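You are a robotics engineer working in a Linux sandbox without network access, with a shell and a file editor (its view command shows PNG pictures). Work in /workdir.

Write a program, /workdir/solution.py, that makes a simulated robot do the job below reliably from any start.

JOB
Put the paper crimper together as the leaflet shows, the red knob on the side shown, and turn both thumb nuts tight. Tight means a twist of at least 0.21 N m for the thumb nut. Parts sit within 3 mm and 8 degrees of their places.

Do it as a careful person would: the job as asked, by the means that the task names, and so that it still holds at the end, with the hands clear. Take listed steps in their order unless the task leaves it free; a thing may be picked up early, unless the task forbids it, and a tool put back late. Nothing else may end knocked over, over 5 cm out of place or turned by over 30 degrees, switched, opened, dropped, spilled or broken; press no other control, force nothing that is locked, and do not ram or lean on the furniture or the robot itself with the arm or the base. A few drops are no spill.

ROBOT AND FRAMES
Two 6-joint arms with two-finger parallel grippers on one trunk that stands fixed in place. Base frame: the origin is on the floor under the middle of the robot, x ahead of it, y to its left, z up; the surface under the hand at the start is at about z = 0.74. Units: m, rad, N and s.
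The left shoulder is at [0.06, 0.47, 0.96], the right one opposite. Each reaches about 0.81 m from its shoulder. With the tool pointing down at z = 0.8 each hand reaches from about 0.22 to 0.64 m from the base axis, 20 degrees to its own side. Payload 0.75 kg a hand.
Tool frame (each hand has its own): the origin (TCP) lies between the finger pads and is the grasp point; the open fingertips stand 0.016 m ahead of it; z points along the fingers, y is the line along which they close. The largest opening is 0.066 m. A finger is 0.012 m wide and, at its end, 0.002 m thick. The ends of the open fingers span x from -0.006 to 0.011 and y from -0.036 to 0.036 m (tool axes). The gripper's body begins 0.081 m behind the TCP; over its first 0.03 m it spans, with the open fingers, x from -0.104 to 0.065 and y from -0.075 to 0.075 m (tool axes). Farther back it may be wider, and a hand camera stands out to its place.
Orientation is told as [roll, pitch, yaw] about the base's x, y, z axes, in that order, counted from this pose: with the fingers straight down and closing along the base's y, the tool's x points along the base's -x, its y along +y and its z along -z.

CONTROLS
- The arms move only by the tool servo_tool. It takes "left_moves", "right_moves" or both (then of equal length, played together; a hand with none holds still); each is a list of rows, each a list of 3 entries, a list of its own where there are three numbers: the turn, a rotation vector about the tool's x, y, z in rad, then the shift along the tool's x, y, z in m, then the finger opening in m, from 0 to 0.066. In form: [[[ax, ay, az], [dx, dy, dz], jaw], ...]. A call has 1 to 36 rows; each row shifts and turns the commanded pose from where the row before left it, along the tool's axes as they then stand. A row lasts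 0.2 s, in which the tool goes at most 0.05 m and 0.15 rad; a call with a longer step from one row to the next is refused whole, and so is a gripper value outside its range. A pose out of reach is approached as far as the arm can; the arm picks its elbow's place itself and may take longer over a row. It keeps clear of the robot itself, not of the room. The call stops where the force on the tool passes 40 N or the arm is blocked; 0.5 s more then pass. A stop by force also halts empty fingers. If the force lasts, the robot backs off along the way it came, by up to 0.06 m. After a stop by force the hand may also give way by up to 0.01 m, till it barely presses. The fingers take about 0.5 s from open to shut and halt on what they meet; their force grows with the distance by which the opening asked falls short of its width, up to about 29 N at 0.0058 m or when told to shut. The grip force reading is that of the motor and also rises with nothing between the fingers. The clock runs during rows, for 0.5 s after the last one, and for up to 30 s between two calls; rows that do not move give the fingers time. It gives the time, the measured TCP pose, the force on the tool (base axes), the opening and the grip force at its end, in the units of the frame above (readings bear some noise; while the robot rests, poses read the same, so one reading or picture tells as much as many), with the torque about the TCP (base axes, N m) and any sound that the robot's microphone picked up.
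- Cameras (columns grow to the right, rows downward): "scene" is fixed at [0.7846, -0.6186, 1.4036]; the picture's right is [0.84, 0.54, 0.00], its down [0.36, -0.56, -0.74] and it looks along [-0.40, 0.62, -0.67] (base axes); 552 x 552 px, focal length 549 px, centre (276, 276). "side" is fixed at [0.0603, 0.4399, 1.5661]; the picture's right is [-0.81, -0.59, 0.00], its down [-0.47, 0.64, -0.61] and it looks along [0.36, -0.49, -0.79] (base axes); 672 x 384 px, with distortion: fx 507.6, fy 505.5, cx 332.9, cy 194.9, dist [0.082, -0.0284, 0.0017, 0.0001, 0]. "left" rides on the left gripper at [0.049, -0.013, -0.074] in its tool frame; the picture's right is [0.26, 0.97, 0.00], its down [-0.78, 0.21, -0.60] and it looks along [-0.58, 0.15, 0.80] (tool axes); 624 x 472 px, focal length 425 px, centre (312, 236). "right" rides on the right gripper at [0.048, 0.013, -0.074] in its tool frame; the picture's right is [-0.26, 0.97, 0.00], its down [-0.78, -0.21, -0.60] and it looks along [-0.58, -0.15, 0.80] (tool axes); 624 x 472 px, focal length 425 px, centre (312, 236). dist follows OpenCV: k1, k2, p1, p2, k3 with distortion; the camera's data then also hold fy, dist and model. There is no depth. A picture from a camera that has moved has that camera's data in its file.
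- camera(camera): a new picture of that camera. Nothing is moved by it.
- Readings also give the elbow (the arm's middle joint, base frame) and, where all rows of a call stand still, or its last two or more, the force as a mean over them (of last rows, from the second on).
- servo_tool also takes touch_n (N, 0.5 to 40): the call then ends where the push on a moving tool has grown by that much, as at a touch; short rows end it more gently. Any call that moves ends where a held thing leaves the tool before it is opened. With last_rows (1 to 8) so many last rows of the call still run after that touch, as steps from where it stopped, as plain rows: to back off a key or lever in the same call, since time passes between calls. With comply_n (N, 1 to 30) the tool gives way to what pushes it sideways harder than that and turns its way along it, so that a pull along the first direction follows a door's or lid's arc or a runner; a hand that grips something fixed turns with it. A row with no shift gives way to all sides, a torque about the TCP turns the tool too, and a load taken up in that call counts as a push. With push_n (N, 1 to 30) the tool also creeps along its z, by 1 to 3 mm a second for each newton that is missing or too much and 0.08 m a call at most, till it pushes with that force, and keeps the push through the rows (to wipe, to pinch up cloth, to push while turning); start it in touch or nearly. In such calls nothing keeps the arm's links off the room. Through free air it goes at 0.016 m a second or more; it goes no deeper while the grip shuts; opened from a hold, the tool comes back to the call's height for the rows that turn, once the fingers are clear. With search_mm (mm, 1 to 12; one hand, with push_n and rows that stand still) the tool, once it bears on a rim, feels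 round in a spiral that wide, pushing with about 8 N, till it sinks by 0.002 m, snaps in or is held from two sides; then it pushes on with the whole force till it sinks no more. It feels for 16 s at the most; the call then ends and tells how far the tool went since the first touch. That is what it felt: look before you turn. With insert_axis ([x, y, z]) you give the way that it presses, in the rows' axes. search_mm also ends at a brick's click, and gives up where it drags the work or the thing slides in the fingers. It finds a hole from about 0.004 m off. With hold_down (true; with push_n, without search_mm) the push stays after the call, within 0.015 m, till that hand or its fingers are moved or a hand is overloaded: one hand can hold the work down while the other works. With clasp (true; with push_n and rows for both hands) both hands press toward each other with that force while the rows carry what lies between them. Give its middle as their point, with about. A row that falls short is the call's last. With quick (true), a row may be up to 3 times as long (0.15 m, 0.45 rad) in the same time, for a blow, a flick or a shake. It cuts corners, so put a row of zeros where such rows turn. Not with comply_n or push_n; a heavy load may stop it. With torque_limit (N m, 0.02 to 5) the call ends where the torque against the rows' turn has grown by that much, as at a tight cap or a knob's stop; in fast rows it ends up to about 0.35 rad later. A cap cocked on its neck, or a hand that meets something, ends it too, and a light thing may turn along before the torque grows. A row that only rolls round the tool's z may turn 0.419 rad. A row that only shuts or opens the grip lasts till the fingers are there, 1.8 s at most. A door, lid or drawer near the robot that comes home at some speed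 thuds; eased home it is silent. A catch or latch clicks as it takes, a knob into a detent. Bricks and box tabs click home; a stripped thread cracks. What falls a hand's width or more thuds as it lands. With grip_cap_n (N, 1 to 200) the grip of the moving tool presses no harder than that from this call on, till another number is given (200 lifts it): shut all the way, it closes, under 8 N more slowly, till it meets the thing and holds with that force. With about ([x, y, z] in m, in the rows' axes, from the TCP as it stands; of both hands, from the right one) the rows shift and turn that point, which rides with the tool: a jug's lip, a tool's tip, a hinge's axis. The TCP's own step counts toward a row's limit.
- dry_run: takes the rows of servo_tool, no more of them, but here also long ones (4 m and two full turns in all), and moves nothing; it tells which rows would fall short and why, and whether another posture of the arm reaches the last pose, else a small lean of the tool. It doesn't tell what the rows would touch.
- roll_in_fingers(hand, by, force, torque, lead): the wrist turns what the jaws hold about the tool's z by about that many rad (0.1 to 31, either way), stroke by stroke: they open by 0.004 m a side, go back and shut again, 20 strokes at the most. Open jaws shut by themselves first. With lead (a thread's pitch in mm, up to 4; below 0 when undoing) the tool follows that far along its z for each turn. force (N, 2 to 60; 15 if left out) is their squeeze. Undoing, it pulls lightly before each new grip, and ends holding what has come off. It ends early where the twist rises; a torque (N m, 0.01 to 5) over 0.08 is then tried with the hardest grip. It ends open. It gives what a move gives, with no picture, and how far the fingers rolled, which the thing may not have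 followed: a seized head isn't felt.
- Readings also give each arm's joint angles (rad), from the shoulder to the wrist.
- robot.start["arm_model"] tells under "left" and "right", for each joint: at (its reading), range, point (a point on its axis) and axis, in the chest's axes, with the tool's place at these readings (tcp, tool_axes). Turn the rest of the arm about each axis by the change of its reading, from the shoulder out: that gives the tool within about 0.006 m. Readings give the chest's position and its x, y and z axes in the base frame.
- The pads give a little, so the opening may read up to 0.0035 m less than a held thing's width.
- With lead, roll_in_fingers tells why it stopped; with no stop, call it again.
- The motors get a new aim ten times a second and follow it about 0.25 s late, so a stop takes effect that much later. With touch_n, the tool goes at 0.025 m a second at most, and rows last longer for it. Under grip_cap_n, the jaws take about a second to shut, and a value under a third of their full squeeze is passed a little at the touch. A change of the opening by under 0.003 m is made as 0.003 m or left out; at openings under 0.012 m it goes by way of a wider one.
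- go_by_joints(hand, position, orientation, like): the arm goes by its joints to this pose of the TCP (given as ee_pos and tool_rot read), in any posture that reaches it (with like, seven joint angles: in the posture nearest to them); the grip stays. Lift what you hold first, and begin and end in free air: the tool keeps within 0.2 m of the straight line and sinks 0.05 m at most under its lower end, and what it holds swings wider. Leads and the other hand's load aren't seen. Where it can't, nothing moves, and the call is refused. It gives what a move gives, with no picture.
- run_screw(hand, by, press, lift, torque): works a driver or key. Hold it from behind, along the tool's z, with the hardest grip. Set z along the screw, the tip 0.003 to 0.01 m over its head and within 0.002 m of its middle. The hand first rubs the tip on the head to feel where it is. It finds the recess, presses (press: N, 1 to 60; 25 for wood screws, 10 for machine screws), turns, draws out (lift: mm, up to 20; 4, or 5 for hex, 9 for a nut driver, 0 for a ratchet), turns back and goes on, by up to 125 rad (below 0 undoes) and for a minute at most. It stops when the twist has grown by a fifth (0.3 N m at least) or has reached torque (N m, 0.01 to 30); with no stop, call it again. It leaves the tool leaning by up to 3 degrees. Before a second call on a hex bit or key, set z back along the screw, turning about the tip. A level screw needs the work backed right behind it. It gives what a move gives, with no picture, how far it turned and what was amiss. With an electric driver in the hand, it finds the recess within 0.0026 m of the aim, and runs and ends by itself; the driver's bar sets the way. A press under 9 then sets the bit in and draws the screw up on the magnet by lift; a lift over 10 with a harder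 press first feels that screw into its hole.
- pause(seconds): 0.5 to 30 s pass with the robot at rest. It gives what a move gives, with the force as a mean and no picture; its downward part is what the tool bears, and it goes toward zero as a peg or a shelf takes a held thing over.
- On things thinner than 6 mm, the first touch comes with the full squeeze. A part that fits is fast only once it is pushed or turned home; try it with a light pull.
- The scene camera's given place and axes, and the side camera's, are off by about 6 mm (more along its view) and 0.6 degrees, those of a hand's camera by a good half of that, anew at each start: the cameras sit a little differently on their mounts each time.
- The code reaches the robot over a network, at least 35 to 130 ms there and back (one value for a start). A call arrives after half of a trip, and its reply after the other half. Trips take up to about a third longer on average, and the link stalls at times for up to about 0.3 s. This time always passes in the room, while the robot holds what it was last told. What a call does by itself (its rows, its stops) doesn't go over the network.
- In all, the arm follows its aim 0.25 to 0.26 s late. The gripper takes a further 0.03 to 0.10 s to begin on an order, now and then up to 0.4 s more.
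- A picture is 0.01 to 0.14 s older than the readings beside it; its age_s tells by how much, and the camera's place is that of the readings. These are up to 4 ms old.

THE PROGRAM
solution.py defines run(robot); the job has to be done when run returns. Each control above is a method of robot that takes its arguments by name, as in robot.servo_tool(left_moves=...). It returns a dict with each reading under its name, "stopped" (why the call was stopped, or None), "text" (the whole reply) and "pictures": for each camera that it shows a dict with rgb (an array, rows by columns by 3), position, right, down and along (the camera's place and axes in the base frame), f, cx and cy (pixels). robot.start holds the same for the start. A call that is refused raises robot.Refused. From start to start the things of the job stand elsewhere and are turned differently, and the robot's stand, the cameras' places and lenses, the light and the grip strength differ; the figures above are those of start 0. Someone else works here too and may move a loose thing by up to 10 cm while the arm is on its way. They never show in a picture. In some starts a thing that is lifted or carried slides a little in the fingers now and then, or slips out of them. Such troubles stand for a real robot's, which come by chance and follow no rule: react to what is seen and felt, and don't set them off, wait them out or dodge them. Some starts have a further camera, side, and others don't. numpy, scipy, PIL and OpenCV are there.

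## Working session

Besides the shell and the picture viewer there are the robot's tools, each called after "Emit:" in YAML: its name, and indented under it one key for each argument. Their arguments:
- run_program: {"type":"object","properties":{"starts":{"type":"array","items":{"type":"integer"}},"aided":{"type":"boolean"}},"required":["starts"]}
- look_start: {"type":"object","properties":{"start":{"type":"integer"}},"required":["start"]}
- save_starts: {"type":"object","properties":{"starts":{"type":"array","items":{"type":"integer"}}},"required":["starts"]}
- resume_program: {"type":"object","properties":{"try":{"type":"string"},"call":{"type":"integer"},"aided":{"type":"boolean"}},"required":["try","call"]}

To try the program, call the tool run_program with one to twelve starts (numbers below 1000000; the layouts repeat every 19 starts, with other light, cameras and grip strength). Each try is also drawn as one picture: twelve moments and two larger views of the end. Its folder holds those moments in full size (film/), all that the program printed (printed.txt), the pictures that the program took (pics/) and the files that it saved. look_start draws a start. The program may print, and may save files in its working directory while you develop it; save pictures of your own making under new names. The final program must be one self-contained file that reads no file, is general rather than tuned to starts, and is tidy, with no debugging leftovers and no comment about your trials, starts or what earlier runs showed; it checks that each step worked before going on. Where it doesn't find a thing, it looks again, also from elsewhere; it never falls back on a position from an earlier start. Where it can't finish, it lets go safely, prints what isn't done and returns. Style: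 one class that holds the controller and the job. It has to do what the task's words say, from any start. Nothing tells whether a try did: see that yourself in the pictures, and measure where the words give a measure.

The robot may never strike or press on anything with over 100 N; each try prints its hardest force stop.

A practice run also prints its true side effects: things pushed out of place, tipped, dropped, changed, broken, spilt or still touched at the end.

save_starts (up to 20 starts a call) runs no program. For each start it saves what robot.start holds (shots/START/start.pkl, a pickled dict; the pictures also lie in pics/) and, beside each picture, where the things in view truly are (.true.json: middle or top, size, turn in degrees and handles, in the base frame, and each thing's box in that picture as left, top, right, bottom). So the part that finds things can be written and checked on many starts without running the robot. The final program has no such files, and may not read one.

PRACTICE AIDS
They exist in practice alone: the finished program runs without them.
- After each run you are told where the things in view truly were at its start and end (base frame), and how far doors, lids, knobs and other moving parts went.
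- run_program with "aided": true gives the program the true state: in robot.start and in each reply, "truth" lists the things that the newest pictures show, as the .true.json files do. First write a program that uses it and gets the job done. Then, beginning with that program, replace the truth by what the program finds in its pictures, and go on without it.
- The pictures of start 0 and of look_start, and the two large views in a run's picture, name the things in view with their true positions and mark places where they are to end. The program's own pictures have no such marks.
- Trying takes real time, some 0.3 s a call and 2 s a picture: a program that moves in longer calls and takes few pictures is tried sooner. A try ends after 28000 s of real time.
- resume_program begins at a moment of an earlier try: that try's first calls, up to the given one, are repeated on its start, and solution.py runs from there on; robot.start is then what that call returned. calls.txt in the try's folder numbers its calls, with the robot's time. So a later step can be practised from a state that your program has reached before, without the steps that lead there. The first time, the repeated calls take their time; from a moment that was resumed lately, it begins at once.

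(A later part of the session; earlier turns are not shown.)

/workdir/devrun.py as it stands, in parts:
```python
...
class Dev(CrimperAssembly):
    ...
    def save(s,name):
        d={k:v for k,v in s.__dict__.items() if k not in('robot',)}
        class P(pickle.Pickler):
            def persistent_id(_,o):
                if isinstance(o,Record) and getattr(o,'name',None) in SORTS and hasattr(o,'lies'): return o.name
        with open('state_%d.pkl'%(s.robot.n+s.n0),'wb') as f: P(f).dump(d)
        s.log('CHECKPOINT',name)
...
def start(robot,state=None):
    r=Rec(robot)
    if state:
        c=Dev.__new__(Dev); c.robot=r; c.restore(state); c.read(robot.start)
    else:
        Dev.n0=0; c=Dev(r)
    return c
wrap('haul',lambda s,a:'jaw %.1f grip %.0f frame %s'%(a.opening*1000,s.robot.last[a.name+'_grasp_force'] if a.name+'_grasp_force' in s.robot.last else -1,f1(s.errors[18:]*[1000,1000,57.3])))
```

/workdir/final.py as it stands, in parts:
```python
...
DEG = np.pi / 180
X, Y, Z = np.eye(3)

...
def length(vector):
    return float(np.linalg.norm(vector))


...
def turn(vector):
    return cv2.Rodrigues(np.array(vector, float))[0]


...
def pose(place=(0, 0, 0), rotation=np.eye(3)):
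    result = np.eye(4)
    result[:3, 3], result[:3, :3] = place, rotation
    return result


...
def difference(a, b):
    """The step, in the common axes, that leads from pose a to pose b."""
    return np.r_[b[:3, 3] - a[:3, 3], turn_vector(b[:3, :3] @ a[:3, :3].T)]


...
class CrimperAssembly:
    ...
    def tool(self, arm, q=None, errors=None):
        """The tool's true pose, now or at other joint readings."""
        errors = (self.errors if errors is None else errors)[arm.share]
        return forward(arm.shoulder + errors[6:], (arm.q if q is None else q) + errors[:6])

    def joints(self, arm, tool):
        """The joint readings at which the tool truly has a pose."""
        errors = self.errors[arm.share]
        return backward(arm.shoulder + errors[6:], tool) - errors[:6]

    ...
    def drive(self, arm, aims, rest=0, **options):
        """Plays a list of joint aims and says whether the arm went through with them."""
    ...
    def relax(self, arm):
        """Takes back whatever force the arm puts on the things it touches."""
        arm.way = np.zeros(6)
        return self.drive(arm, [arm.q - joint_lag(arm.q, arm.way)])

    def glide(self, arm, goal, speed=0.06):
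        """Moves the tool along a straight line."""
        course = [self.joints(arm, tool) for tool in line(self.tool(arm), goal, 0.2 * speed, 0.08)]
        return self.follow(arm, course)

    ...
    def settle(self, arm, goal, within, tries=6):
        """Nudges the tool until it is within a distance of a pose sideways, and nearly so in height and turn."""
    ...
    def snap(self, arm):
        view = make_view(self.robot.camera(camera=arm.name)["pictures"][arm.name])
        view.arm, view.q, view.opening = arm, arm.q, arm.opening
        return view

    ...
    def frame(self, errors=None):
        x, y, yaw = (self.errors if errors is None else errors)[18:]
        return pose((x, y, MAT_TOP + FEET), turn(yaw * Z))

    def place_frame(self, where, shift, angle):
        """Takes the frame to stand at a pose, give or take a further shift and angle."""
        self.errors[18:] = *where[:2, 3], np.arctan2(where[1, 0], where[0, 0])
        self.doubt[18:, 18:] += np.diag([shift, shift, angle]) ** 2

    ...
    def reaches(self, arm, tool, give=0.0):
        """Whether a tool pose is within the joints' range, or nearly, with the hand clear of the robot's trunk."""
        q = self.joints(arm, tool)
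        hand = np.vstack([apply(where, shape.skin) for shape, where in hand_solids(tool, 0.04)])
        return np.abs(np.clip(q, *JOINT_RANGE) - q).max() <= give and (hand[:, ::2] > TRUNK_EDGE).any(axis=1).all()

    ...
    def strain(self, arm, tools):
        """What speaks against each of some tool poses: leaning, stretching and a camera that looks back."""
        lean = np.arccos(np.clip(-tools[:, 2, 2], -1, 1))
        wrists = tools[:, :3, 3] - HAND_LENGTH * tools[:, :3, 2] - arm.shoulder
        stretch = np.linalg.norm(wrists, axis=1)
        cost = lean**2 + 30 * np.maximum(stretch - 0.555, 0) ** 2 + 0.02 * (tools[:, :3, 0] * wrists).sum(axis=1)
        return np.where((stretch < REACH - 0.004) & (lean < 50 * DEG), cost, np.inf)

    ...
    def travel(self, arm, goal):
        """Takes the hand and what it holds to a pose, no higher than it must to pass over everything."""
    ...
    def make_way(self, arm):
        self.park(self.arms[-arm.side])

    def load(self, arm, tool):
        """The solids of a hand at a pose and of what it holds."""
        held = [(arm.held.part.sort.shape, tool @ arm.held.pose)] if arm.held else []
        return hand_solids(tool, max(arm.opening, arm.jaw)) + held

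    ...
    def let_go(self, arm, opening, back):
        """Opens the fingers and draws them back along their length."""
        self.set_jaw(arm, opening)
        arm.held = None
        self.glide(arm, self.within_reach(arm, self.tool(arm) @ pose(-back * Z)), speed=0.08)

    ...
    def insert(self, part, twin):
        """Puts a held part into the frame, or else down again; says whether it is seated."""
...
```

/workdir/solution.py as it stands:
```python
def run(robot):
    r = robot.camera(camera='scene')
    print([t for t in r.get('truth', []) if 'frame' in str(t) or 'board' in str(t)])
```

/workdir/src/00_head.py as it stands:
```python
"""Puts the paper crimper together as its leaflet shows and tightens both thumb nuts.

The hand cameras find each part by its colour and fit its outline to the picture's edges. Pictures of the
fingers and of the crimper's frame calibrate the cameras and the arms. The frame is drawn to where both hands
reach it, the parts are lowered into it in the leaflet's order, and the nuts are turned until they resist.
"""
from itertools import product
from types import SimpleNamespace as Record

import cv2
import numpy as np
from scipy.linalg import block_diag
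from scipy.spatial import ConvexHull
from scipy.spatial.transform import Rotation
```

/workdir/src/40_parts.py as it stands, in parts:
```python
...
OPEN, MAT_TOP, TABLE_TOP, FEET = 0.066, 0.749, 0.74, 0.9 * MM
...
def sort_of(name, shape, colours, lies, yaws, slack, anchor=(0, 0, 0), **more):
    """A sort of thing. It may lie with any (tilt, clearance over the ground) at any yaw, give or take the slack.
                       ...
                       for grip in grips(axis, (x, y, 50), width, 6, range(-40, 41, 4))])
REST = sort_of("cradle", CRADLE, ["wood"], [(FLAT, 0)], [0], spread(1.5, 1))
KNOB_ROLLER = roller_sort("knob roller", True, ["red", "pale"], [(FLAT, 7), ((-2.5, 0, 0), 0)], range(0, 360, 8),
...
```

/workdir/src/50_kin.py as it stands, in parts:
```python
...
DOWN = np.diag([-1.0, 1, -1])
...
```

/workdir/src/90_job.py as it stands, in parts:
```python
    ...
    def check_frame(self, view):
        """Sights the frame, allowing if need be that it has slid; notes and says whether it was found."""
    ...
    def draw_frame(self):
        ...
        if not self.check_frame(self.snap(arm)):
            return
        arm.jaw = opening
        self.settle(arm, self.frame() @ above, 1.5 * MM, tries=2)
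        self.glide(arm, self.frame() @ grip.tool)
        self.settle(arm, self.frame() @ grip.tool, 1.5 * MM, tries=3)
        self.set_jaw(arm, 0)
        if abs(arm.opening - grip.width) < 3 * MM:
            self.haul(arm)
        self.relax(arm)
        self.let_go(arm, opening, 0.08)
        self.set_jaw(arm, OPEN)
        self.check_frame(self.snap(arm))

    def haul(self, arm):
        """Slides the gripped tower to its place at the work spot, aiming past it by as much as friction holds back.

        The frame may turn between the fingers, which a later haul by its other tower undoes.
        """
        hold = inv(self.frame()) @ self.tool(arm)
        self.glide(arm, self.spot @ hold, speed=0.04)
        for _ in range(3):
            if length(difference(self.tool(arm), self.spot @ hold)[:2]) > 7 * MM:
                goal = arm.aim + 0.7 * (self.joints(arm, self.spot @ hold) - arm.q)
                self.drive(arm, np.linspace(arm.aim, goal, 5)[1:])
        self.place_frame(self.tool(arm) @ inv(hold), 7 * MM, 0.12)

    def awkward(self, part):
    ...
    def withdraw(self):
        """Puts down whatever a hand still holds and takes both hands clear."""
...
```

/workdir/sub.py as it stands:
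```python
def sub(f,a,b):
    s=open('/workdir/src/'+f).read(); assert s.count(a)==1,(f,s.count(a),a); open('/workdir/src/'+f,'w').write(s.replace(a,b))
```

```bash
cd /workdir; cp final.py solution.py; cat src/60_arm.py
```

```text
class CrimperAssembly:
    """Controls both arms and does the job."""

    # How far an arm's errors (joint offsets, shoulder shift) may stray from one picture to the next.
    DRIFT = np.array([0.8e-3] * 6 + [0.35 * MM] * 3)
    HOVER = 0.06  # how far short of a grip the hand stops to look
    STROKE = 2.05  # how far the wrist rolls each way with a nut
    TIGHT = 0.34  # the twist to be read at a tight nut: what is asked for, with the wrist's friction and a margin

    def __init__(self, robot):
        self.robot = robot
        self.errors = np.zeros(21)  # joint offsets and shoulder shift of each arm; the frame's x, y and yaw
        self.doubt = np.diag(np.r_[([0.02] * 3 + [0.035] * 3 + [3 * MM] * 3) * 2, 0, 0, 0] ** 2)
        self.arms = {side: Record(name=name, side=side, shoulder=np.array([0.06, 0.47 * side, 0.96]),
                                  share=slice(first, first + 9), jaw=OPEN, held=None, parked=False)
                     for name, side, first in (("left", 1, 0), ("right", -1, 9))}
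        self.parts = [Record(sort=sort, arm=self.arms[side], seat=pose(np.multiply(seat, MM)), entry=entry * MM,
                             pose=None, studied=0, seated=False, tight=False)
                      for sort, side, seat, entry in LEAFLET]
        self.crimper, self.cradles, self.mat, self.spot, self.frame_lost = FRAME, [], None, None, False
        self.read(robot.start)
        for arm in self.arms.values():
            arm.view = make_view(robot.start["pictures"][arm.name])
            arm.mount = inv(self.tool(arm)) @ arm.view.camera

    # Moving the arms

    def read(self, reply):
        for arm in self.arms.values():
            rotation = Rotation.from_euler("xyz", reply[f"{arm.name}_tool_rot"]).as_matrix() @ DOWN
            arm.q = backward(arm.shoulder, pose(reply[f"{arm.name}_ee_pos"], rotation))
            arm.opening, arm.twist = reply[f"{arm.name}_opening"], -rotation[:, 2] @ reply[f"{arm.name}_wrist_torque"]
        return reply

    def tool(self, arm, q=None, errors=None):
        """The tool's true pose, now or at other joint readings."""
        errors = (self.errors if errors is None else errors)[arm.share]
        return forward(arm.shoulder + errors[6:], (arm.q if q is None else q) + errors[:6])

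    def joints(self, arm, tool):
        """The joint readings at which the tool truly has a pose."""
        errors = self.errors[arm.share]
        return backward(arm.shoulder + errors[6:], tool) - errors[:6]

    def jump(self, arm, tool):
        """Goes to a pose by the robot's own planner, which also settles where the arm is told to be."""
        angles = Rotation.from_matrix(tool[:3, :3] @ DOWN).as_euler("xyz")
        self.read(self.robot.go_by_joints(hand=arm.name, position=tool[:3, 3].tolist(), orientation=angles.tolist()))
        self.rebase(arm, backward(arm.shoulder, tool), exactly=True)

    def rebase(self, arm, aim, exactly):
        """Notes where the robot now has an arm aimed."""
        arm.aim, arm.told, arm.way, arm.in_step = aim, forward(arm.shoulder, aim), np.zeros(6), exactly

    def drive(self, arm, aims, rest=0, **options):
        """Plays a list of joint aims and says whether the arm went through with them."""
        rows, arm.parked = [], False
        for aim in aims:
            for after in line(arm.told, forward(arm.shoulder, aim), 0.048, 0.145):
                step = inv(arm.told) @ after
                spin, shift = turn_vector(step[:3, :3]).round(3), step[:3, 3].round(4)
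                rows.append([spin.tolist(), shift.tolist(), arm.jaw])
                arm.told = arm.told @ pose(shift, turn(spin))
            arm.aim = aim
        rows += [[[0, 0, 0], [0, 0, 0], arm.jaw]] * rest
        for first in range(0, len(rows), 36):
            reply = self.read(self.robot.servo_tool(**{f"{arm.name}_moves": rows[first:first + 36]}, **options))
            if reply["stopped"] or "out of reach" in reply["text"]:
                self.rebase(arm, arm.q - joint_lag(arm.q, 0), exactly=False)
                return False
        return True

    def follow(self, arm, course, trust=0.0, **options):
        """Leads the joints through a list of readings, aiming past each joint's sag and friction.

        A joint that keeps its way is trusted to keep its present lag, up to a limit off the usual one.
        """
        lag, last, aims = arm.q - arm.aim, arm.q, []
        trusted = np.clip(lag - joint_lag(arm.q, arm.way), -trust, trust)
        for q in course:
            moved = np.abs(q - last) > 0.002
            way = np.where(moved, np.sign(q - last), arm.way)
            trusted[way != arm.way] = 0
            lag = np.where(moved, joint_lag(q, way) + trusted, lag)
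            arm.way, last = way, np.where(moved, q, last)
            aims.append(q - lag)
        return self.drive(arm, aims, **options)

    def relax(self, arm):
        """Takes back whatever force the arm puts on the things it touches."""
        arm.way = np.zeros(6)
        return self.drive(arm, [arm.q - joint_lag(arm.q, arm.way)])

    def glide(self, arm, goal, speed=0.06):
        """Moves the tool along a straight line."""
        course = [self.joints(arm, tool) for tool in line(self.tool(arm), goal, 0.2 * speed, 0.08)]
        return self.follow(arm, course)

    def joint_step(self, arm, step, shoulder):
        """The change of the joints for a small step; if the shoulder is to rest, the wrist gives a little instead."""
        weights = np.r_[np.full(3, 1 / (0.3 * MM)), np.full(3, 1 / 0.006)]
        slopes = weights[:, None] * derivative(lambda q: self.tool(arm, q), arm.q) * [1, shoulder, 1, 1, 1, 1]
        return np.linalg.solve(slopes.T @ slopes + np.eye(6) / 0.02**2, slopes.T @ (weights * step))

    def nudge(self, arm, step):
        """Makes a small step, if possible without reversing the shoulder through its wide friction."""
        change = self.joint_step(arm, step, shoulder=True)
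        if -0.012 < change[1] * arm.way[1] < 0:
            change = self.joint_step(arm, step, shoulder=False)
        return self.follow(arm, [arm.q + change], trust=0.012)

    def settle(self, arm, goal, within, tries=6):
        """Nudges the tool until it is within a distance of a pose sideways, and nearly so in height and turn."""
        for _ in range(tries):
            error = difference(self.tool(arm), goal)
            if length(error[:2]) < within and abs(error[2]) < within + 0.7 * MM and length(error[3:]) < 1.2 * DEG:
                return True
            self.nudge(arm, 0.8 * error)
        return False
```

```bash
cd /workdir; cat src/70_see.py; cat src/87_nut.py; grep -n "def let_go" -A16 src/85_hand.py; grep -n "def things" -A12 src/*.py
```

```text
    # Calibrating the cameras and the arms

    def snap(self, arm):
        view = make_view(self.robot.camera(camera=arm.name)["pictures"][arm.name])
        view.arm, view.q, view.opening = arm, arm.q, arm.opening
        return view

    def orient(self, view, things=()):
        """Gives a view the best known pose of its camera, with the fingers and other things as screens."""
        view.tool = self.tool(view.arm, view.q)
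        view.camera = view.tool @ view.arm.mount
        view.screens = hand_solids(view.tool, view.opening)[1:] + list(things)
        view.unscreened = ~grown(sum(silhouette(view, *screen) for screen in view.screens), 2)
        return view

    def look(self, arm):
        return self.tint(self.orient(self.snap(arm)))

    def tint(self, view):
        grid = np.mgrid[:view.size[0]:4, :view.size[1]:4].T + 1.5
        inside = self.inside_mat(cast(view, grid.reshape(-1, 2), MAT_TOP)).reshape(grid.shape[:2])
        view.colours = colour_masks(view, view.arm.green, cv2.resize(inside, view.size.tolist()) > 0)
        return view

    def calibrate_camera(self, arm, views):
        """Finds the camera's cast, and from its pictures of the open fingers where it truly sits on the hand."""
        fingers = solid([piece + side * views[0].opening / 2 / MM * Y for side in (1, -1)
                         for piece in finger_pieces(side)])
        twists = []
        for view in views:
            view.camera, view.screens = arm.mount, []
            twists.append(fit(view, fingers, np.eye(4), adjoint(arm.mount) @ spread(4.5, 0.3), tries=6).twist)
        arm.mount, arm.green = screw(-np.median(twists, axis=0)) @ arm.mount, mat_green(views)

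    def frame(self, errors=None):
        x, y, yaw = (self.errors if errors is None else errors)[18:]
        return pose((x, y, MAT_TOP + FEET), turn(yaw * Z))

    def place_frame(self, where, shift, angle):
        """Takes the frame to stand at a pose, give or take a further shift and angle."""
        self.errors[18:] = *where[:2, 3], np.arctan2(where[1, 0], where[0, 0])
        self.doubt[18:, 18:] += np.diag([shift, shift, angle]) ** 2

    def landmark(self, view):
        """Screens a view for sighting the frame; gives the frame's solid, joined by its parts if they hide it."""
        others = self.loose() + self.load(view.arm, self.tool(view.arm, view.q))[3:]
        self.orient(view, others + self.seated())
        if len(visible_outline(view, FRAME, self.frame(), 3.0)[0]) > 100:
            return FRAME
        self.orient(view, others + [thing for thing in self.seated() if thing[0] is NUT.shape])
        return self.crimper

    def sight_frame(self, view, near=None, least=0.55):
        """Fits the frame in a view, if given near a pose, and lets the fit correct the arm's errors and its place."""
        def seen(errors):
            return inv(self.tool(view.arm, view.q, errors) @ view.arm.mount) @ self.frame(errors)

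        back, doubt, share = inv(seen(self.errors)), self.doubt.copy(), view.arm.share
        doubt[share, share] += np.diag(self.DRIFT**2)
        slopes = derivative(lambda errors: back @ seen(errors), self.errors)
        expected = slopes @ doubt @ slopes.T
        shape, basis = self.landmark(view), root(expected)
        if near is None:
            found = fit(view, shape, self.frame(), basis, tries=5)
        else:
            start = np.linalg.solve(basis, unscrew(inv(self.frame()) @ near))
            found = refine(view, shape, self.frame(), basis, 3.0, start)
        if found.match < least or found.count < 70:
            return None
        gain = doubt @ slopes.T @ np.linalg.inv(expected)
        self.errors = self.errors + gain @ found.twist
        self.doubt = doubt - gain @ (expected - found.doubt) @ gain.T
        return found

    def find_frame(self, views):
        """Finds the frame in one hand's views, near its last place or else by its colour, and sights it in them all."""
        views = sorted(views, key=lambda view: -self.tint(self.orient(view)).colours["blue"].sum())
        if not any(self.sight_frame(view, least=0.75) for view in views[:3]):
            colours = STAND.colours + [colour for part in self.parts if part.seated for colour in part.sort.colours]
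            sort = Record(**{**vars(STAND), "shape": self.crimper, "colours": colours})
            finds = [(found, view) for view in views for found in self.search(self.orient(view), sort, 0.4)]
            found, best = max(finds, key=lambda pair: pair[0].match, default=(None, None))
            if found is None or found.match < 0.72:
                return False
            self.place_frame(found.pose, 0.1, 0.5)
            if not self.sight_frame(best, near=found.pose):
                return False
        for view in views:
            self.sight_frame(view)
        return True

    # Turning the nuts

    def orbit(self, arm, roll, **options):
        """Turns the wrist to a roll, about the axis of the nut between the fingers."""
        pivot, course = inv(NUT.grips[0].tool)[:3, 3], []
        for angle in np.linspace(arm.q[5], roll, int(abs(roll - arm.q[5]) / 0.135) + 2)[1:]:
            q = np.r_[arm.q[:5], angle]
            shift = apply(self.tool(arm), pivot) - apply(self.tool(arm, q), pivot)
            course.append(q + self.joint_step(arm, np.r_[shift, 0, 0, 0], shoulder=False))
        return self.follow(arm, course, **options)

    def round_nut(self, part):
        """The upright tool pose in which the fingers are round a nut, at the start of a stroke."""
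        tool = pose((self.frame() @ part.seat)[:3, 3]) @ NUT.grips[0].tool
        for _ in range(3):
            tool = tool @ inv(NUT.grips[0].tool) @ turned((self.joints(part.arm, tool)[5] + self.STROKE) * Z)
            tool = tool @ NUT.grips[0].tool
        return tool

    def sight_nut(self, part):
        """Finds a nut on its stud from close by, which tells how far down it is and how the frame has slid."""
        view, where = self.look(part.arm), self.frame() @ part.seat
        found = rated_fit(view, NUT, where, spread((3, 3, 1.5), (0, 0, 12)))
        if found.good:
            part.seat = lifted(part.seat, (found.pose - where)[2, 3])
            self.place_frame(pose((found.pose - where)[:3, 3]) @ self.frame(), 1 * MM, 0.02)
        return found.good

    def on_nut(self, arm):
        return abs(arm.opening - NUT.grips[0].width + 1.5 * MM) < 3.5 * MM

    def wrench(self, arm):
        """Inches a gripped nut on, also past a slip of the fingers, and says whether it then resists as a tight one."""
        self.relax(arm)
        twists = [0]
        while len(twists) < 30 and arm.aim[5] < JOINT_RANGE[1, 5] and self.on_nut(arm):
            self.drive(arm, [arm.aim + (0.01 if arm.twist > self.TIGHT else 0.03) * ROLL], rest=1)
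            twists.append(arm.twist)
            if min(twists[-2:]) > self.TIGHT:
                return True
        return False

    def screw_down(self, part):
        """Turns a nut on its stud, stroke by stroke, and says whether it ends tight."""
        arm, tight = part.arm, False
        self.make_way(arm)
        arm.jaw = 0.042
        self.travel(arm, self.within_reach(arm, lifted(self.round_nut(part), 0.03)))
        self.check_frame(self.look(arm))
        for _ in range(18):
            if not self.sight_nut(part):
                break
            if length(difference(self.tool(arm), self.round_nut(part))[:3]) > 6 * MM:
                self.glide(arm, self.round_nut(part), speed=0.04)
            self.settle(arm, self.round_nut(part), 1.2 * MM, tries=3)
            self.relax(arm)
            self.set_jaw(arm, 0)
            if self.on_nut(arm):
                tight = not self.orbit(arm, self.STROKE, torque_limit=0.25) and self.wrench(arm)
            self.relax(arm)
            if not self.on_nut(arm):
                break
            self.set_jaw(arm, 0.042)
            if tight:
                tight = self.sight_nut(part)
                break
            self.orbit(arm, -self.STROKE)
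        self.let_go(arm, arm.opening + 6 * MM, 0.04)
        self.check_frame(self.snap(arm))
        return tight
92:    def let_go(self, arm, opening, back):
93-        """Opens the fingers and draws them back along their length."""
94-        self.set_jaw(arm, opening)
95-        arm.held = None
96-        self.glide(arm, self.within_reach(arm, self.tool(arm) @ pose(-back * Z)), speed=0.08)
97-
98-    def put_down(self, arm):
99-        """Sets what a hand holds, if it still does, down at a berth and looks how it lies."""
100-        held, part = arm.held, arm.held.part
101-        if self.holds(arm):
102-            ends, tilts = self.endings(part, self.berths(arm, part))
103-            _, end = self.easiest(arm, ends @ inv(held.pose), held.width + 7 * MM, self.things(), 3 * MM, 0.02, tilts)
104-            if end is None:
105-                raise RuntimeError(f"there is no place to put the {part.sort.name} down")
106-            self.travel(arm, self.within_reach(arm, lifted(ends[end] @ inv(held.pose), 0.02)))
107-        if not self.holds(arm):
108-            arm.held = None
src/75_find.py:32:    def things(self, but=None):
src/75_find.py-33-        """The (solid, pose) of everything on the table."""
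src/75_find.py-34-        return [(FRAME, self.frame())] + self.seated(but) + self.loose(but)
src/75_find.py-35-
src/75_find.py-36-    def lies(self, sort, place):
src/75_find.py-37-        """The ways in which a thing may lie at a place; a block may also lean on the mat's edge."""
src/75_find.py-38-        if sort not in (BRASS, NYLON) or abs(self.inside_mat(place)) > 0.02:
src/75_find.py-39-            return sort.lies
src/75_find.py-40-        inward = [self.inside_mat(place + MM * way) - self.inside_mat(place - MM * way) for way in (X, Y, Z)]
src/75_find.py-41-        axis = unit(np.cross(inward, Z))
src/75_find.py-42-        return [(turn(tilt * DEG * axis) @ rotation, 0) for rotation, _ in sort.lies for tilt in (0, 20, 38)]
src/75_find.py-43-
src/75_find.py-44-    def search(self, view, sort, shown):
```

```bash
cd /workdir; ls runs/003_start0/pics runs/004_start0/pics runs/005_start0/pics | grep png | tr '\n' ' '; ls old | head -30; ls /workdir/*.png 2>/dev/null; cat start0/pics/000_scene.true.json 2>/dev/null | head -c 600
```

```text
000_left.png 000_right.png 000_scene.png 000_side.png 002_right.png 004_right.png 007_right.png 009_right.png 011_right.png 015_right.png 018_right.png 022_left.png 024_left.png 026_left.png 000_left.png 000_right.png 000_scene.png 000_side.png 007_left.png 009_left.png 011_left.png 014_left.png 018_right.png 020_right.png 022_right.png 025_right.png 027_right.png 029_right.png 032_right.png 036_right.png 038_right.png 041_right.png 043_right.png 045_right.png 049_right.png 051_right.png 054_right.png 056_right.png 059_right.png 062_right.png 065_right.png 067_right.png 068_scene.png 000_left.png 000_right.png 000_scene.png 000_side.png ba0.py
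caldim.py
kin0.py
lib.py
src
t1.py
t10.py
t2.py
t3.py
t4.py
t5.py
t6.py
t7.py
t8.py
t9.py
```

View /workdir/start0/pics/000_scene.png

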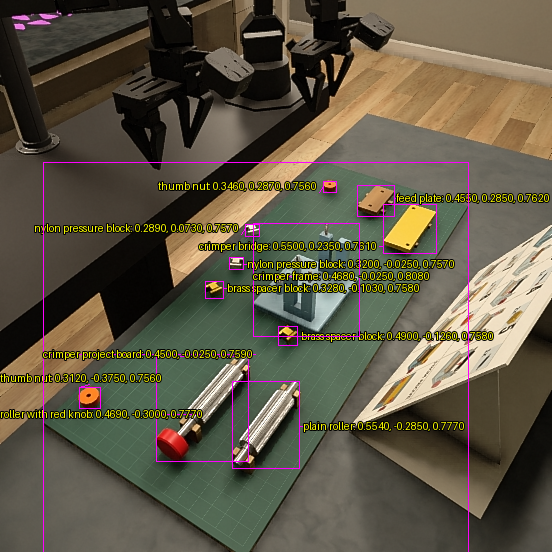

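```bash
cd /workdir; cat > /tmp/m.py <<'E'
from PIL import Image
fs=['002_right','004_right','007_right','009_right']
W=Image.new('RGB',(1248,944))
for i,f in enumerate(fs): W.paste(Image.open(f'/workdir/runs/003_start0/pics/{f}.png'),(624*(i%2),472*(i//2)))
W.save('/workdir/v/leaf.png')
E
./py /tmp/m.py
```

```text
(no output)
```

View /workdir/v/leaf.png

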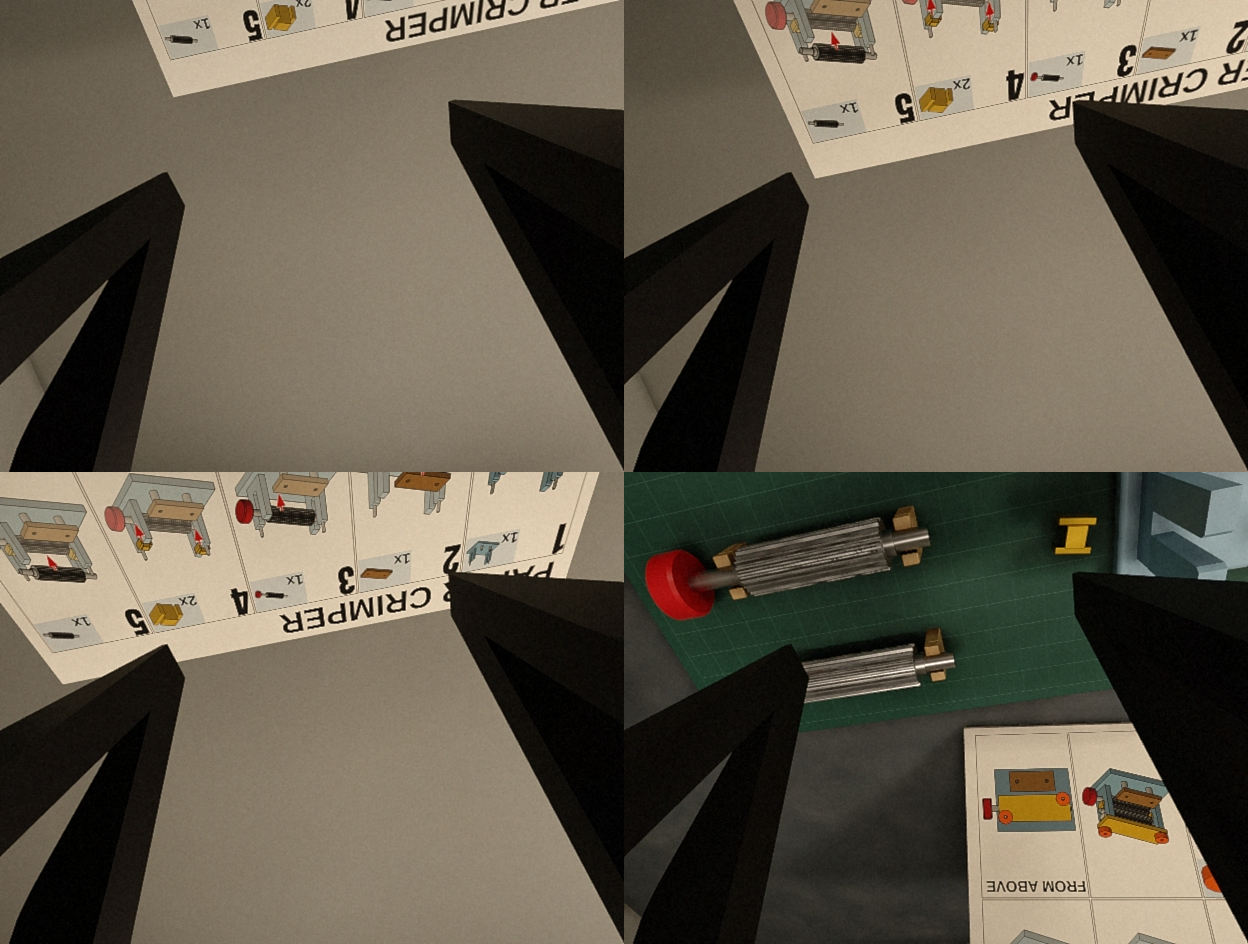

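```bash
cd /workdir; cat src/50_kin.py; for d in runs/047_* runs/048_*; do echo $d $(ls $d | grep state_ | sed 's/state_//;s/.pkl//' | sort -n | tail -2 | tr '\n' ' ') $(wc -l < $d/calls.txt) $(grep -m1 "install" $d/log.txt | head -c 0; grep -m1 'haul' $d/log.txt | cut -c12-90); done; ls shots | tr '\n' ' '
```

```text
# Both arms have the same chain: waist, shoulder, elbow, forearm roll, wrist pitch and wrist roll.

UPPER_ARM = np.array([0.05955, 0, 0.3])
FOREARM, HAND_LENGTH = 0.3, 0.1997
ELBOW_STRAIGHT = np.arctan2(UPPER_ARM[0], UPPER_ARM[2])
JOINT_RANGE = np.array([[-2.9, -1.7, ELBOW_STRAIGHT + 0.28, -1.6, 0.3, -2.9], [2.9, 1.15, 2.9, 1.6, 2.12, 2.9]])
REACH = 0.598
TRUNK_EDGE = 0.188, 0.848  # x and z
DOWN = np.diag([-1.0, 1, -1])
ROLL = np.eye(6)[5]


def forward(shoulder, q):
    """The tool's pose at given joint angles."""
    waist = turn(q[0] * Z)
    forearm = waist @ turn((q[1] + q[2]) * Y)
    tool = forearm @ turn(q[3] * Z) @ turn(q[4] * Y) @ turn(q[5] * Z)
    elbow = shoulder + waist @ turn(q[1] * Y) @ UPPER_ARM
    return pose(elbow + FOREARM * forearm[:, 2] + HAND_LENGTH * tool[:, 2], tool)


def backward(shoulder, tool):
    """The joint angles for a tool pose; beyond reach, those of the stretched arm pointing that way."""
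    wrist, upper = tool[:3, 3] - HAND_LENGTH * tool[:3, 2] - shoulder, length(UPPER_ARM)
    bend = np.arccos(np.clip((wrist @ wrist - upper**2 - FOREARM**2) / (2 * upper * FOREARM), -1, 1))
    waist = np.arctan2(wrist[1], wrist[0])
    dip = np.arctan2(length(wrist[:2]), wrist[2]) - np.arctan2(FOREARM * np.sin(bend), upper + FOREARM * np.cos(bend))
    m = (turn(waist * Z) @ turn((dip + bend) * Y)).T @ tool[:3, :3]
    return np.array([waist, dip - ELBOW_STRAIGHT, bend + ELBOW_STRAIGHT, np.arctan2(m[1, 2], m[0, 2]),
                     np.arccos(np.clip(m[2, 2], -1, 1)), np.arctan2(m[2, 1], -m[2, 0])])


def joint_lag(q, way):
    """How far the soft joints rest from their aim: a sag, less a band of friction against their way."""
    stretch = length(UPPER_ARM) * np.sin(q[1] + ELBOW_STRAIGHT) + FOREARM * np.sin(q[1] + q[2])
    sag, friction = np.array([0, 69 * stretch - 8, 7, 0, 0, 0]), np.array([3, 31 * stretch + 5, 7, 2, 3, 3])
    return (sag - way * friction) * 1e-3


def derivative(function, x, step=1e-4):
    """How a pose moves, in the common axes, with each entry of its argument."""
    here = function(x)
    return np.array([difference(here, function(x + step * e)) / step for e in np.eye(len(x))]).T


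runs/047_start114 525 552 595 haul r -> None jaw 14.9 grip 21 frame [437.8 -17.6 -1.1]
runs/047_start116 572 593 627 haul l -> None jaw 12.2 grip 32 frame [440.2 -12.9 1.1]
runs/047_start118 585 621 645 haul l -> None jaw 12.2 grip 30 frame [420.2 -1.3 0.4]
runs/047_start122 497 518 541 haul l -> None jaw 12.2 grip 33 frame [433.4 -14.0 0.9]
runs/047_start123 578 601 627 haul r -> None jaw 14.0 grip 26 frame [438.7 -19.0 -1.1]
runs/047_start127 557 580 605 haul l -> None jaw 11.9 grip 33 frame [432.9 -14.8 0.6]
runs/047_start132 504 525 553 haul l -> None jaw 11.9 grip 33 frame [411.5 10.4 0.6]
runs/048_start139 520 544 572 haul r -> None jaw 13.3 grip 25 frame [440.7 -20.2 -1.2]
runs/048_start144 492 516 541 haul l -> None jaw 11.9 grip 32 frame [434.7 -14.8 0.2]
runs/048_start145 539 564 587 haul l -> None jaw 51.9 grip 33 frame [421.4 9.5 0.6]
runs/048_start147 494 517 542 haul l -> None jaw 15.2 grip 23 frame [438.5 -11.2 1.1]
runs/048_start148 561 589 614 haul r -> None jaw 12.7 grip 28 frame [439.8 -19.6 -1.2]
runs/048_start149 572 596 637 haul l -> None jaw 11.9 grip 33 frame [419.0 -0.0 0.7]
runs/048_start153 540 574 633 haul r -> None jaw 13.0 grip 23 frame [446.5 -19.1 -0.8]
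0 1 10 11 12 13 14 15 16 17 18 2 3 4 5 6 7 8 9 
```

```bash
cd /workdir; cat > /tmp/l.py <<'E'
import json,glob
for s in range(19):
    fs=glob.glob(f'/workdir/shots/{s}/**/*scene.true.json',recursive=True)
    if not fs: continue
    t=json.load(open(fs[0])); t=t if isinstance(t,list) else t.get('things',t)
    print(s,[ (x.get('centre') or x.get('middle'))[:2] for x in t if 'frame' in x['name']],end='; ')
E
./py /tmp/l.py; echo; grep -h -B3 'haul' runs/048_*/log.txt | grep -E 'glide|haul' | cut -c12-140 | head -30; sed -n 1,91p src/85_hand.py | grep -n "def set_jaw" -A10; grep -n "def check_seat" -A16 src/85_hand.py; grep -n "def line" -A8 src/10_geom.py
```

```text
0 [[0.468, -0.025]]; 1 [[0.568, -0.025]]; 2 [[0.517, 0.025]]; 3 [[0.467, 0.075]]; 4 [[0.467, 0.075]]; 5 [[0.518, 0.025]]; 6 [[0.518, -0.025]]; 7 [[0.518, 0.075]]; 8 [[0.518, 0.025]]; 9 [[0.468, -0.025]]; 10 [[0.568, -0.025]]; 11 [[0.467, 0.025]]; 12 [[0.468, 0.075]]; 13 [[0.518, 0.025]]; 14 [[0.517, 0.025]]; 15 [[0.468, -0.025]]; 16 [[0.468, 0.075]]; 17 [[0.518, 0.075]]; 18 [[0.467, 0.075]]; 
   glide r [421 -73 809] -> True [-10.9 8.7 0.0][0.2 0.6 2.0]
  haul r -> None jaw 13.3 grip 25 frame [440.7 -20.2 -1.2]
   glide l [422 44 810] -> True [-5.4 -1.1 -0.5][0.3 0.7 0.1]
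  haul l -> None jaw 11.8 grip 25 frame [441.1 -14.2 -0.1]
   glide l [422 43 811] -> True [-9.1 -8.7 -0.2][-0.6 0.7 -2.2]
  haul l -> None jaw 11.9 grip 32 frame [434.7 -14.8 0.2]
   glide l [415 59 810] -> True [-9.0 -8.7 -0.0][-0.4 0.3 -1.2]
  haul l -> None jaw 51.9 grip 33 frame [421.4 9.5 0.6]
   glide l [421 43 806] -> True [-14.7 -12.3 -0.4][-0.6 0.9 -1.9]
  haul l -> None jaw 15.2 grip 23 frame [438.5 -11.2 1.1]
   glide r [435 -78 811] -> True [-8.2 7.5 -0.4][0.6 0.3 0.3]
  haul r -> None jaw 51.9 grip 22 frame [432.7 -13.2 -0.9]
   glide r [423 -73 811] -> True [-12.3 10.1 -0.5][0.4 0.9 1.9]
  haul r -> None jaw 12.7 grip 28 frame [439.8 -19.6 -1.2]
   glide l [421 43 809] -> True [-5.3 -0.0 -0.0][0.2 0.4 0.3]
  haul l -> None jaw 11.9 grip 28 frame [440.4 -15.3 -0.3]
   glide r [435 -70 808] -> True [3.5 -10.6 -0.2][-1.0 0.1 0.5]
  haul r -> None jaw 51.9 grip 28 frame [431.0 -13.6 0.4]
   glide l [408 58 810] -> True [-17.4 -16.1 0.8][-0.7 0.7 -2.4]
  haul l -> None jaw 11.9 grip 33 frame [419.0 -0.0 0.7]
   glide r [423 -73 809] -> True [-10.3 7.0 0.5][-0.2 0.2 1.7]
  haul r -> None jaw 13.0 grip 23 frame [446.5 -19.1 -0.8]
   glide l [445 49 808] -> True [-4.8 -0.7 0.3][0.2 0.4 0.5]
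  haul l -> None jaw 51.8 grip 23 frame [449.6 -14.5 -0.5]
4:    def set_jaw(self, arm, opening):
5-        arm.jaw = min(opening, OPEN)
6-        return self.drive(arm, [], rest=1)
7-
8-    def relocate(self, part, view, widely):
9-        """Finds a loose part again in a close view, near its last place or else anywhere in the view."""
10-        sort = part.sort
11-        self.orient(view, self.things(but=part))
12-        finds = [rated_fit(view, sort, part.pose, 1.5 * sort.slack)]
13-        if widely or not finds[0].good:
14-            finds += self.search(view, sort, 0.35)
185:    def check_seat(self, part):
186-        """Looks, if need be from two places, whether a part that was let go is in its seat or sticks above it."""
187-        arm, shape = part.arm, part.sort.shape
188-        for step in ((0.02, 0, 0.015), (0, 0, 0)):
189-            part.pose = self.frame() @ part.seat
190-            view = self.look(arm)
191-            self.check_frame(view)
192-            self.orient(view, self.things(but=part))
193-            found = rated_fit(view, part.sort, self.frame() @ part.seat, spread((1, 1, 2), 1.5))
194-            if found.there and length(found.twist[:3]) < 4 * MM:
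195-                part.pose, part.seated = None, True
196-                pieces = [apply(part.seat, piece) for piece in shape.pieces] * (part.sort is not NUT)
197-                self.crimper = solid([piece / MM for piece in self.crimper.pieces + pieces])
198-                return True
199-            arm.jaw = OPEN
200-            self.glide(arm, self.within_reach(arm, pose(step) @ self.tool(arm)))
201-        rise = part.entry - part.seat[2, 3]
79:def line(a, b, shift, angle):
80-    """Poses after a up to b, at most the given shift and angle apart."""
81-    step = difference(a, b)
82-    count = int(max(length(step[:3]) / shift, length(step[3:]) / angle)) + 1
83-    return [displaced(a, step * (k + 1) / count) for k in range(count)]
84-
85-
86-def spread(shift_mm, turn_deg):
87-    """The square root of a pose's covariance with independent axes."""
```

```bash
cd /workdir; grep -n "def rounded_box" -A10 src/20_shape.py; cat > e.py <<'E'
from sub import sub
sub('90_job.py','''            self.haul(arm)
        self.relax(arm)''','''            self.haul(arm, inv(self.frame()) @ self.tool(arm), self.spot)
        self.relax(arm)''')
sub('90_job.py','''    def haul(self, arm):
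        """Slides the gripped tower to its place at the work spot, aiming past it by as much as friction holds back.

        The frame may turn between the fingers, which a later haul by its other tower undoes.
        """
        hold = inv(self.frame()) @ self.tool(arm)
        self.glide(arm, self.spot @ hold, speed=0.04)
        for _ in range(3):
            if length(difference(self.tool(arm), self.spot @ hold)[:2]) > 7 * MM:
                goal = arm.aim + 0.7 * (self.joints(arm, self.spot @ hold) - arm.q)
                self.drive(arm, np.linspace(arm.aim, goal, 5)[1:])
        self.place_frame(self.tool(arm) @ inv(hold), 7 * MM, 0.12)
''','''    def haul(self, arm, hold, where):
        """Slides the frame to a pose with the tool at a hold on it, aiming past it by as much as friction holds back.

        The frame may turn between the fingers, which a later haul undoes.
        """
        self.glide(arm, where @ hold, speed=0.04)
        for _ in range(3):
            if length(difference(self.tool(arm), where @ hold)[:2]) > 7 * MM:
                goal = arm.aim + 0.7 * (self.joints(arm, where @ hold) - arm.q)
                self.drive(arm, np.linspace(arm.aim, goal, 5)[1:])
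        self.place_frame(self.tool(arm) @ inv(hold), 7 * MM, 0.12)

    def push_frame(self):
        """Pushes the crimper toward its first place with both fingertips on the near edge of its base."""
        way = (inv(self.frame()) @ self.origin)[:2, 3]
        slant = np.clip(np.arctan2(way[1], way[0]), -SLANT, SLANT)
        along = np.array([np.cos(slant), np.sin(slant), 0])
        where = pose((self.frame() @ pose((way @ along[:2]) * along))[:3, 3], self.origin[:3, :3])
        hold = pose(np.clip(-0.068 * np.tan(slant), -0.033, 0.033) * Y) @ PUSH
        near, ends = pose(-8 * MM * X) @ hold, np.array([self.frame(), where])
        above = near @ pose(-0.06 * Z)
        arms = [arm for arm in self.arms.values() if all(self.reaches(arm, tool) for tool in (*ends @ hold, *ends @ above))]
        arm = min(arms, key=lambda arm: self.strain(arm, ends @ hold).sum())
        self.make_way(arm)
        arm.jaw = OPEN
        self.travel(arm, self.frame() @ above)
        if not self.check_frame(self.snap(arm)):
            return
        self.glide(arm, self.frame() @ near)
        self.settle(arm, self.frame() @ near, 1.5 * MM, tries=3)
        self.haul(arm, hold, where)
        self.relax(arm)
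        self.glide(arm, self.frame() @ near)
        self.let_go(arm, OPEN, 0.06)
        self.check_frame(self.snap(arm))
''')
sub('40_parts.py','''REST = sort_of(''','''PUSH = pose(np.array([-80, 0, 8]) * MM, turn(-28 * DEG * Y) @ DOWN) @ pose(np.array([1.5, 0, -16]) * MM)
SLANT = 35 * DEG
REST = sort_of(''')
E
./py e.py; grep -n "^DOWN" src/*.py; sed -i 's/^DOWN = np.diag.*$//' src/50_kin.py; sed -i '/^TRUNK_EDGE/{n;d}' src/50_kin.py; sed -i 's/^X, Y, Z = np.eye(3)$/X, Y, Z = np.eye(3)\nDOWN = np.diag([-1.0, 1, -1])/' src/00_head.py; sed -n 5,12p src/50_kin.py; ./build
sed -i "s/^wrap('haul',lambda s,a:/wrap('push_frame',lambda s:f1(s.errors[18:]*[1000,1000,57.3]),enter=True)\nwrap('haul',lambda s,a,*_:/" devrun.py
cat > solution.py <<'E'
import sys; sys.path.insert(0,'/workdir')
from devrun import *
def run(robot):
    c=start(robot,'/workdir/runs/048_start149/state_596.pkl')
    c.origin=pose((0.4855,0.075,MAT_TOP+FEET))
    c.push_frame()
    robot.camera(camera='scene')
    c.withdraw()
E
```

```text
17:def rounded_box(xs, ys, zs, radius):
18-    steps = np.array([0, 30, 60, 90]) * DEG
19-    ball = np.array([(np.cos(u) * np.cos(v), np.sin(u) * np.cos(v), np.sin(v)) for u in steps for v in steps])
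20-    corners = box(xs, ys, zs)
21-    return np.vstack([c + np.sign(c - corners.mean(0)) * radius * (ball - 1) for c in corners])
22-
23-
24-def solid(pieces, rims=()):
25-    """Works out the faces, the edges (ends, both normals, sharpness), points on them (skin) and inside (core)."""
26-    pieces = [np.asarray(piece, float) * MM for piece in pieces]
27-    planes, starts, edges = [], [], []
src/50_kin.py:9:DOWN = np.diag([-1.0, 1, -1])
ELBOW_STRAIGHT = np.arctan2(UPPER_ARM[0], UPPER_ARM[2])
JOINT_RANGE = np.array([[-2.9, -1.7, ELBOW_STRAIGHT + 0.28, -1.6, 0.3, -2.9], [2.9, 1.15, 2.9, 1.6, 2.12, 2.9]])
REACH = 0.598
TRUNK_EDGE = 0.188, 0.848  # x and z
ROLL = np.eye(6)[5]


def forward(shoulder, q):
long 1472 124
1585 lines
```

Emit:
resume_program:
  try: "048_start149"
  call: 596

```text
start 149: the program crashed; ended at 972 s after 0 calls; force stops 0; side effects: none; picture: runs/051_start149/film.png
truly, at the start (base frame, m): roller with red knob middle [0.469, -0.2, 0.777], turned -90.0 degrees; plain roller middle [0.554, -0.185, 0.777], turned -90.0 degrees; brass spacer block middle [0.423, -0.035, 0.758], turned 136.0 degrees; nylon pressure block middle [0.439, 0.289, 0.757], turned -12.0 degrees; brass spacer block middle [0.333, -0.048, 0.758], turned 135.0 degrees; nylon pressure block middle [0.357, 0.047, 0.757], turned -154.0 degrees; crimper bridge middle [0.55, 0.335, 0.761], turned -90.0 degrees; feed plate middle [0.455, 0.385, 0.762], turned -90.0 degrees; thumb nut middle [0.332, 0.427, 0.756], turned 61.0 degrees; thumb nut middle [0.312, -0.245, 0.756], turned -18.0 degrees; crimper frame middle [0.468, 0.075, 0.808], turned -90.0 degrees; crimper project board middle [0.45, 0.075, 0.759], turned -90.0 degrees; crimper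 leaflet middle [0.76, -0.055, 0.873], turned -86.0 degrees
truly, at the end (base frame, m): roller with red knob middle [0.42, -0.011, 0.791], turned -90.0 degrees; plain roller middle [0.42, 0.003, 0.822], turned -89.0 degrees; brass spacer block middle [0.419, 0.062, 0.806], turned -89.0 degrees; nylon pressure block middle [0.419, 0.062, 0.836], turned 91.0 degrees; brass spacer block middle [0.421, -0.055, 0.806], turned 91.0 degrees; nylon pressure block middle [0.421, -0.055, 0.836], turned -89.0 degrees; crimper bridge middle [0.419, 0.003, 0.849], turned -90.0 degrees; feed plate middle [0.367, 0.003, 0.797], turned -89.0 degrees; thumb nut middle [0.402, 0.062, 0.861], turned -72.0 degrees; thumb nut middle [0.438, -0.054, 0.861], turned -62.0 degrees; crimper frame middle [0.402, 0.004, 0.808], turned -89.0 degrees; crimper project board middle [0.45, 0.075, 0.759], turned -90.0 degrees; crimper leaflet middle [0.76, -0.055, 0.873], turned -86.0 degrees
Traceback (most recent call last):
  File "solution.py", line 2, in <module>
    from devrun import *
  File "/workdir/devrun.py", line 3, in <module>
    import lib
  File "/workdir/lib.py", line 3, in <module>
    exec(compile(''.join(open(_f).read() for _f in sorted(_g.glob('/workdir/src/*.py'))),'/workdir/built.py','exec'))
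    ~~~~^^^^^^^^^^^^^^^^^^^^^^^^^^^^^^^^^^^^^^^^^^^^^^^^^^^^^^^^^^^^^^^^^^^^^^^^^^^^^^^^^^^^^^^^^^^^^^^^^^^^^^^^^^^^^
  File "/workdir/built.py", line 553, in <module>
NameError: name 'DOWN' is not defined
```

```bash
cd /workdir; grep -n "X, Y, Z = " src/*.py; sed -i 's/^X, Y, Z = np.eye(3)$/X, Y, Z = np.eye(3)\nDOWN = np.diag([-1.0, 1, -1])/' src/10_geom.py; grep -n "^DOWN" src/*.py; ./build; ./py -c "import lib; print(lib.PUSH.round(3))"
```

```text
src/10_geom.py:3:X, Y, Z = np.eye(3)
src/10_geom.py:4:DOWN = np.diag([-1.0, 1, -1])
long 1473 124
1586 lines
[[-0.883  0.     0.469 -0.089]
 [ 0.     1.     0.     0.   ]
 [-0.469  0.    -0.883  0.021]
 [ 0.     0.     0.     1.   ]]
```

Emit:
resume_program:
  try: "048_start149"
  call: 596

```text
start 149: the program ran to its end; ended at 994 s after 15 calls; force stops 0; side effects: none; picture: runs/052_start149/film.png
truly, at the start (base frame, m): roller with red knob middle [0.469, -0.2, 0.777], turned -90.0 degrees; plain roller middle [0.554, -0.185, 0.777], turned -90.0 degrees; brass spacer block middle [0.423, -0.035, 0.758], turned 136.0 degrees; nylon pressure block middle [0.439, 0.289, 0.757], turned -12.0 degrees; brass spacer block middle [0.333, -0.048, 0.758], turned 135.0 degrees; nylon pressure block middle [0.357, 0.047, 0.757], turned -154.0 degrees; crimper bridge middle [0.55, 0.335, 0.761], turned -90.0 degrees; feed plate middle [0.455, 0.385, 0.762], turned -90.0 degrees; thumb nut middle [0.332, 0.427, 0.756], turned 61.0 degrees; thumb nut middle [0.312, -0.245, 0.756], turned -18.0 degrees; crimper frame middle [0.468, 0.075, 0.808], turned -90.0 degrees; crimper project board middle [0.45, 0.075, 0.759], turned -90.0 degrees; crimper leaflet middle [0.76, -0.055, 0.873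], turned -86.0 degrees
truly, at the end (base frame, m): roller with red knob middle [0.496, -0.011, 0.791], turned -90.0 degrees; plain roller middle [0.497, 0.003, 0.822], turned -90.0 degrees; brass spacer block middle [0.497, 0.062, 0.806], turned -90.0 degrees; nylon pressure block middle [0.497, 0.061, 0.836], turned 90.0 degrees; brass spacer block middle [0.496, -0.055, 0.806], turned 90.0 degrees; nylon pressure block middle [0.497, -0.055, 0.836], turned -90.0 degrees; crimper bridge middle [0.496, 0.002, 0.849], turned -90.0 degrees; feed plate middle [0.442, 0.003, 0.797], turned -90.0 degrees; thumb nut middle [0.48, 0.061, 0.861], turned -73.0 degrees; thumb nut middle [0.513, -0.055, 0.861], turned -63.0 degrees
```

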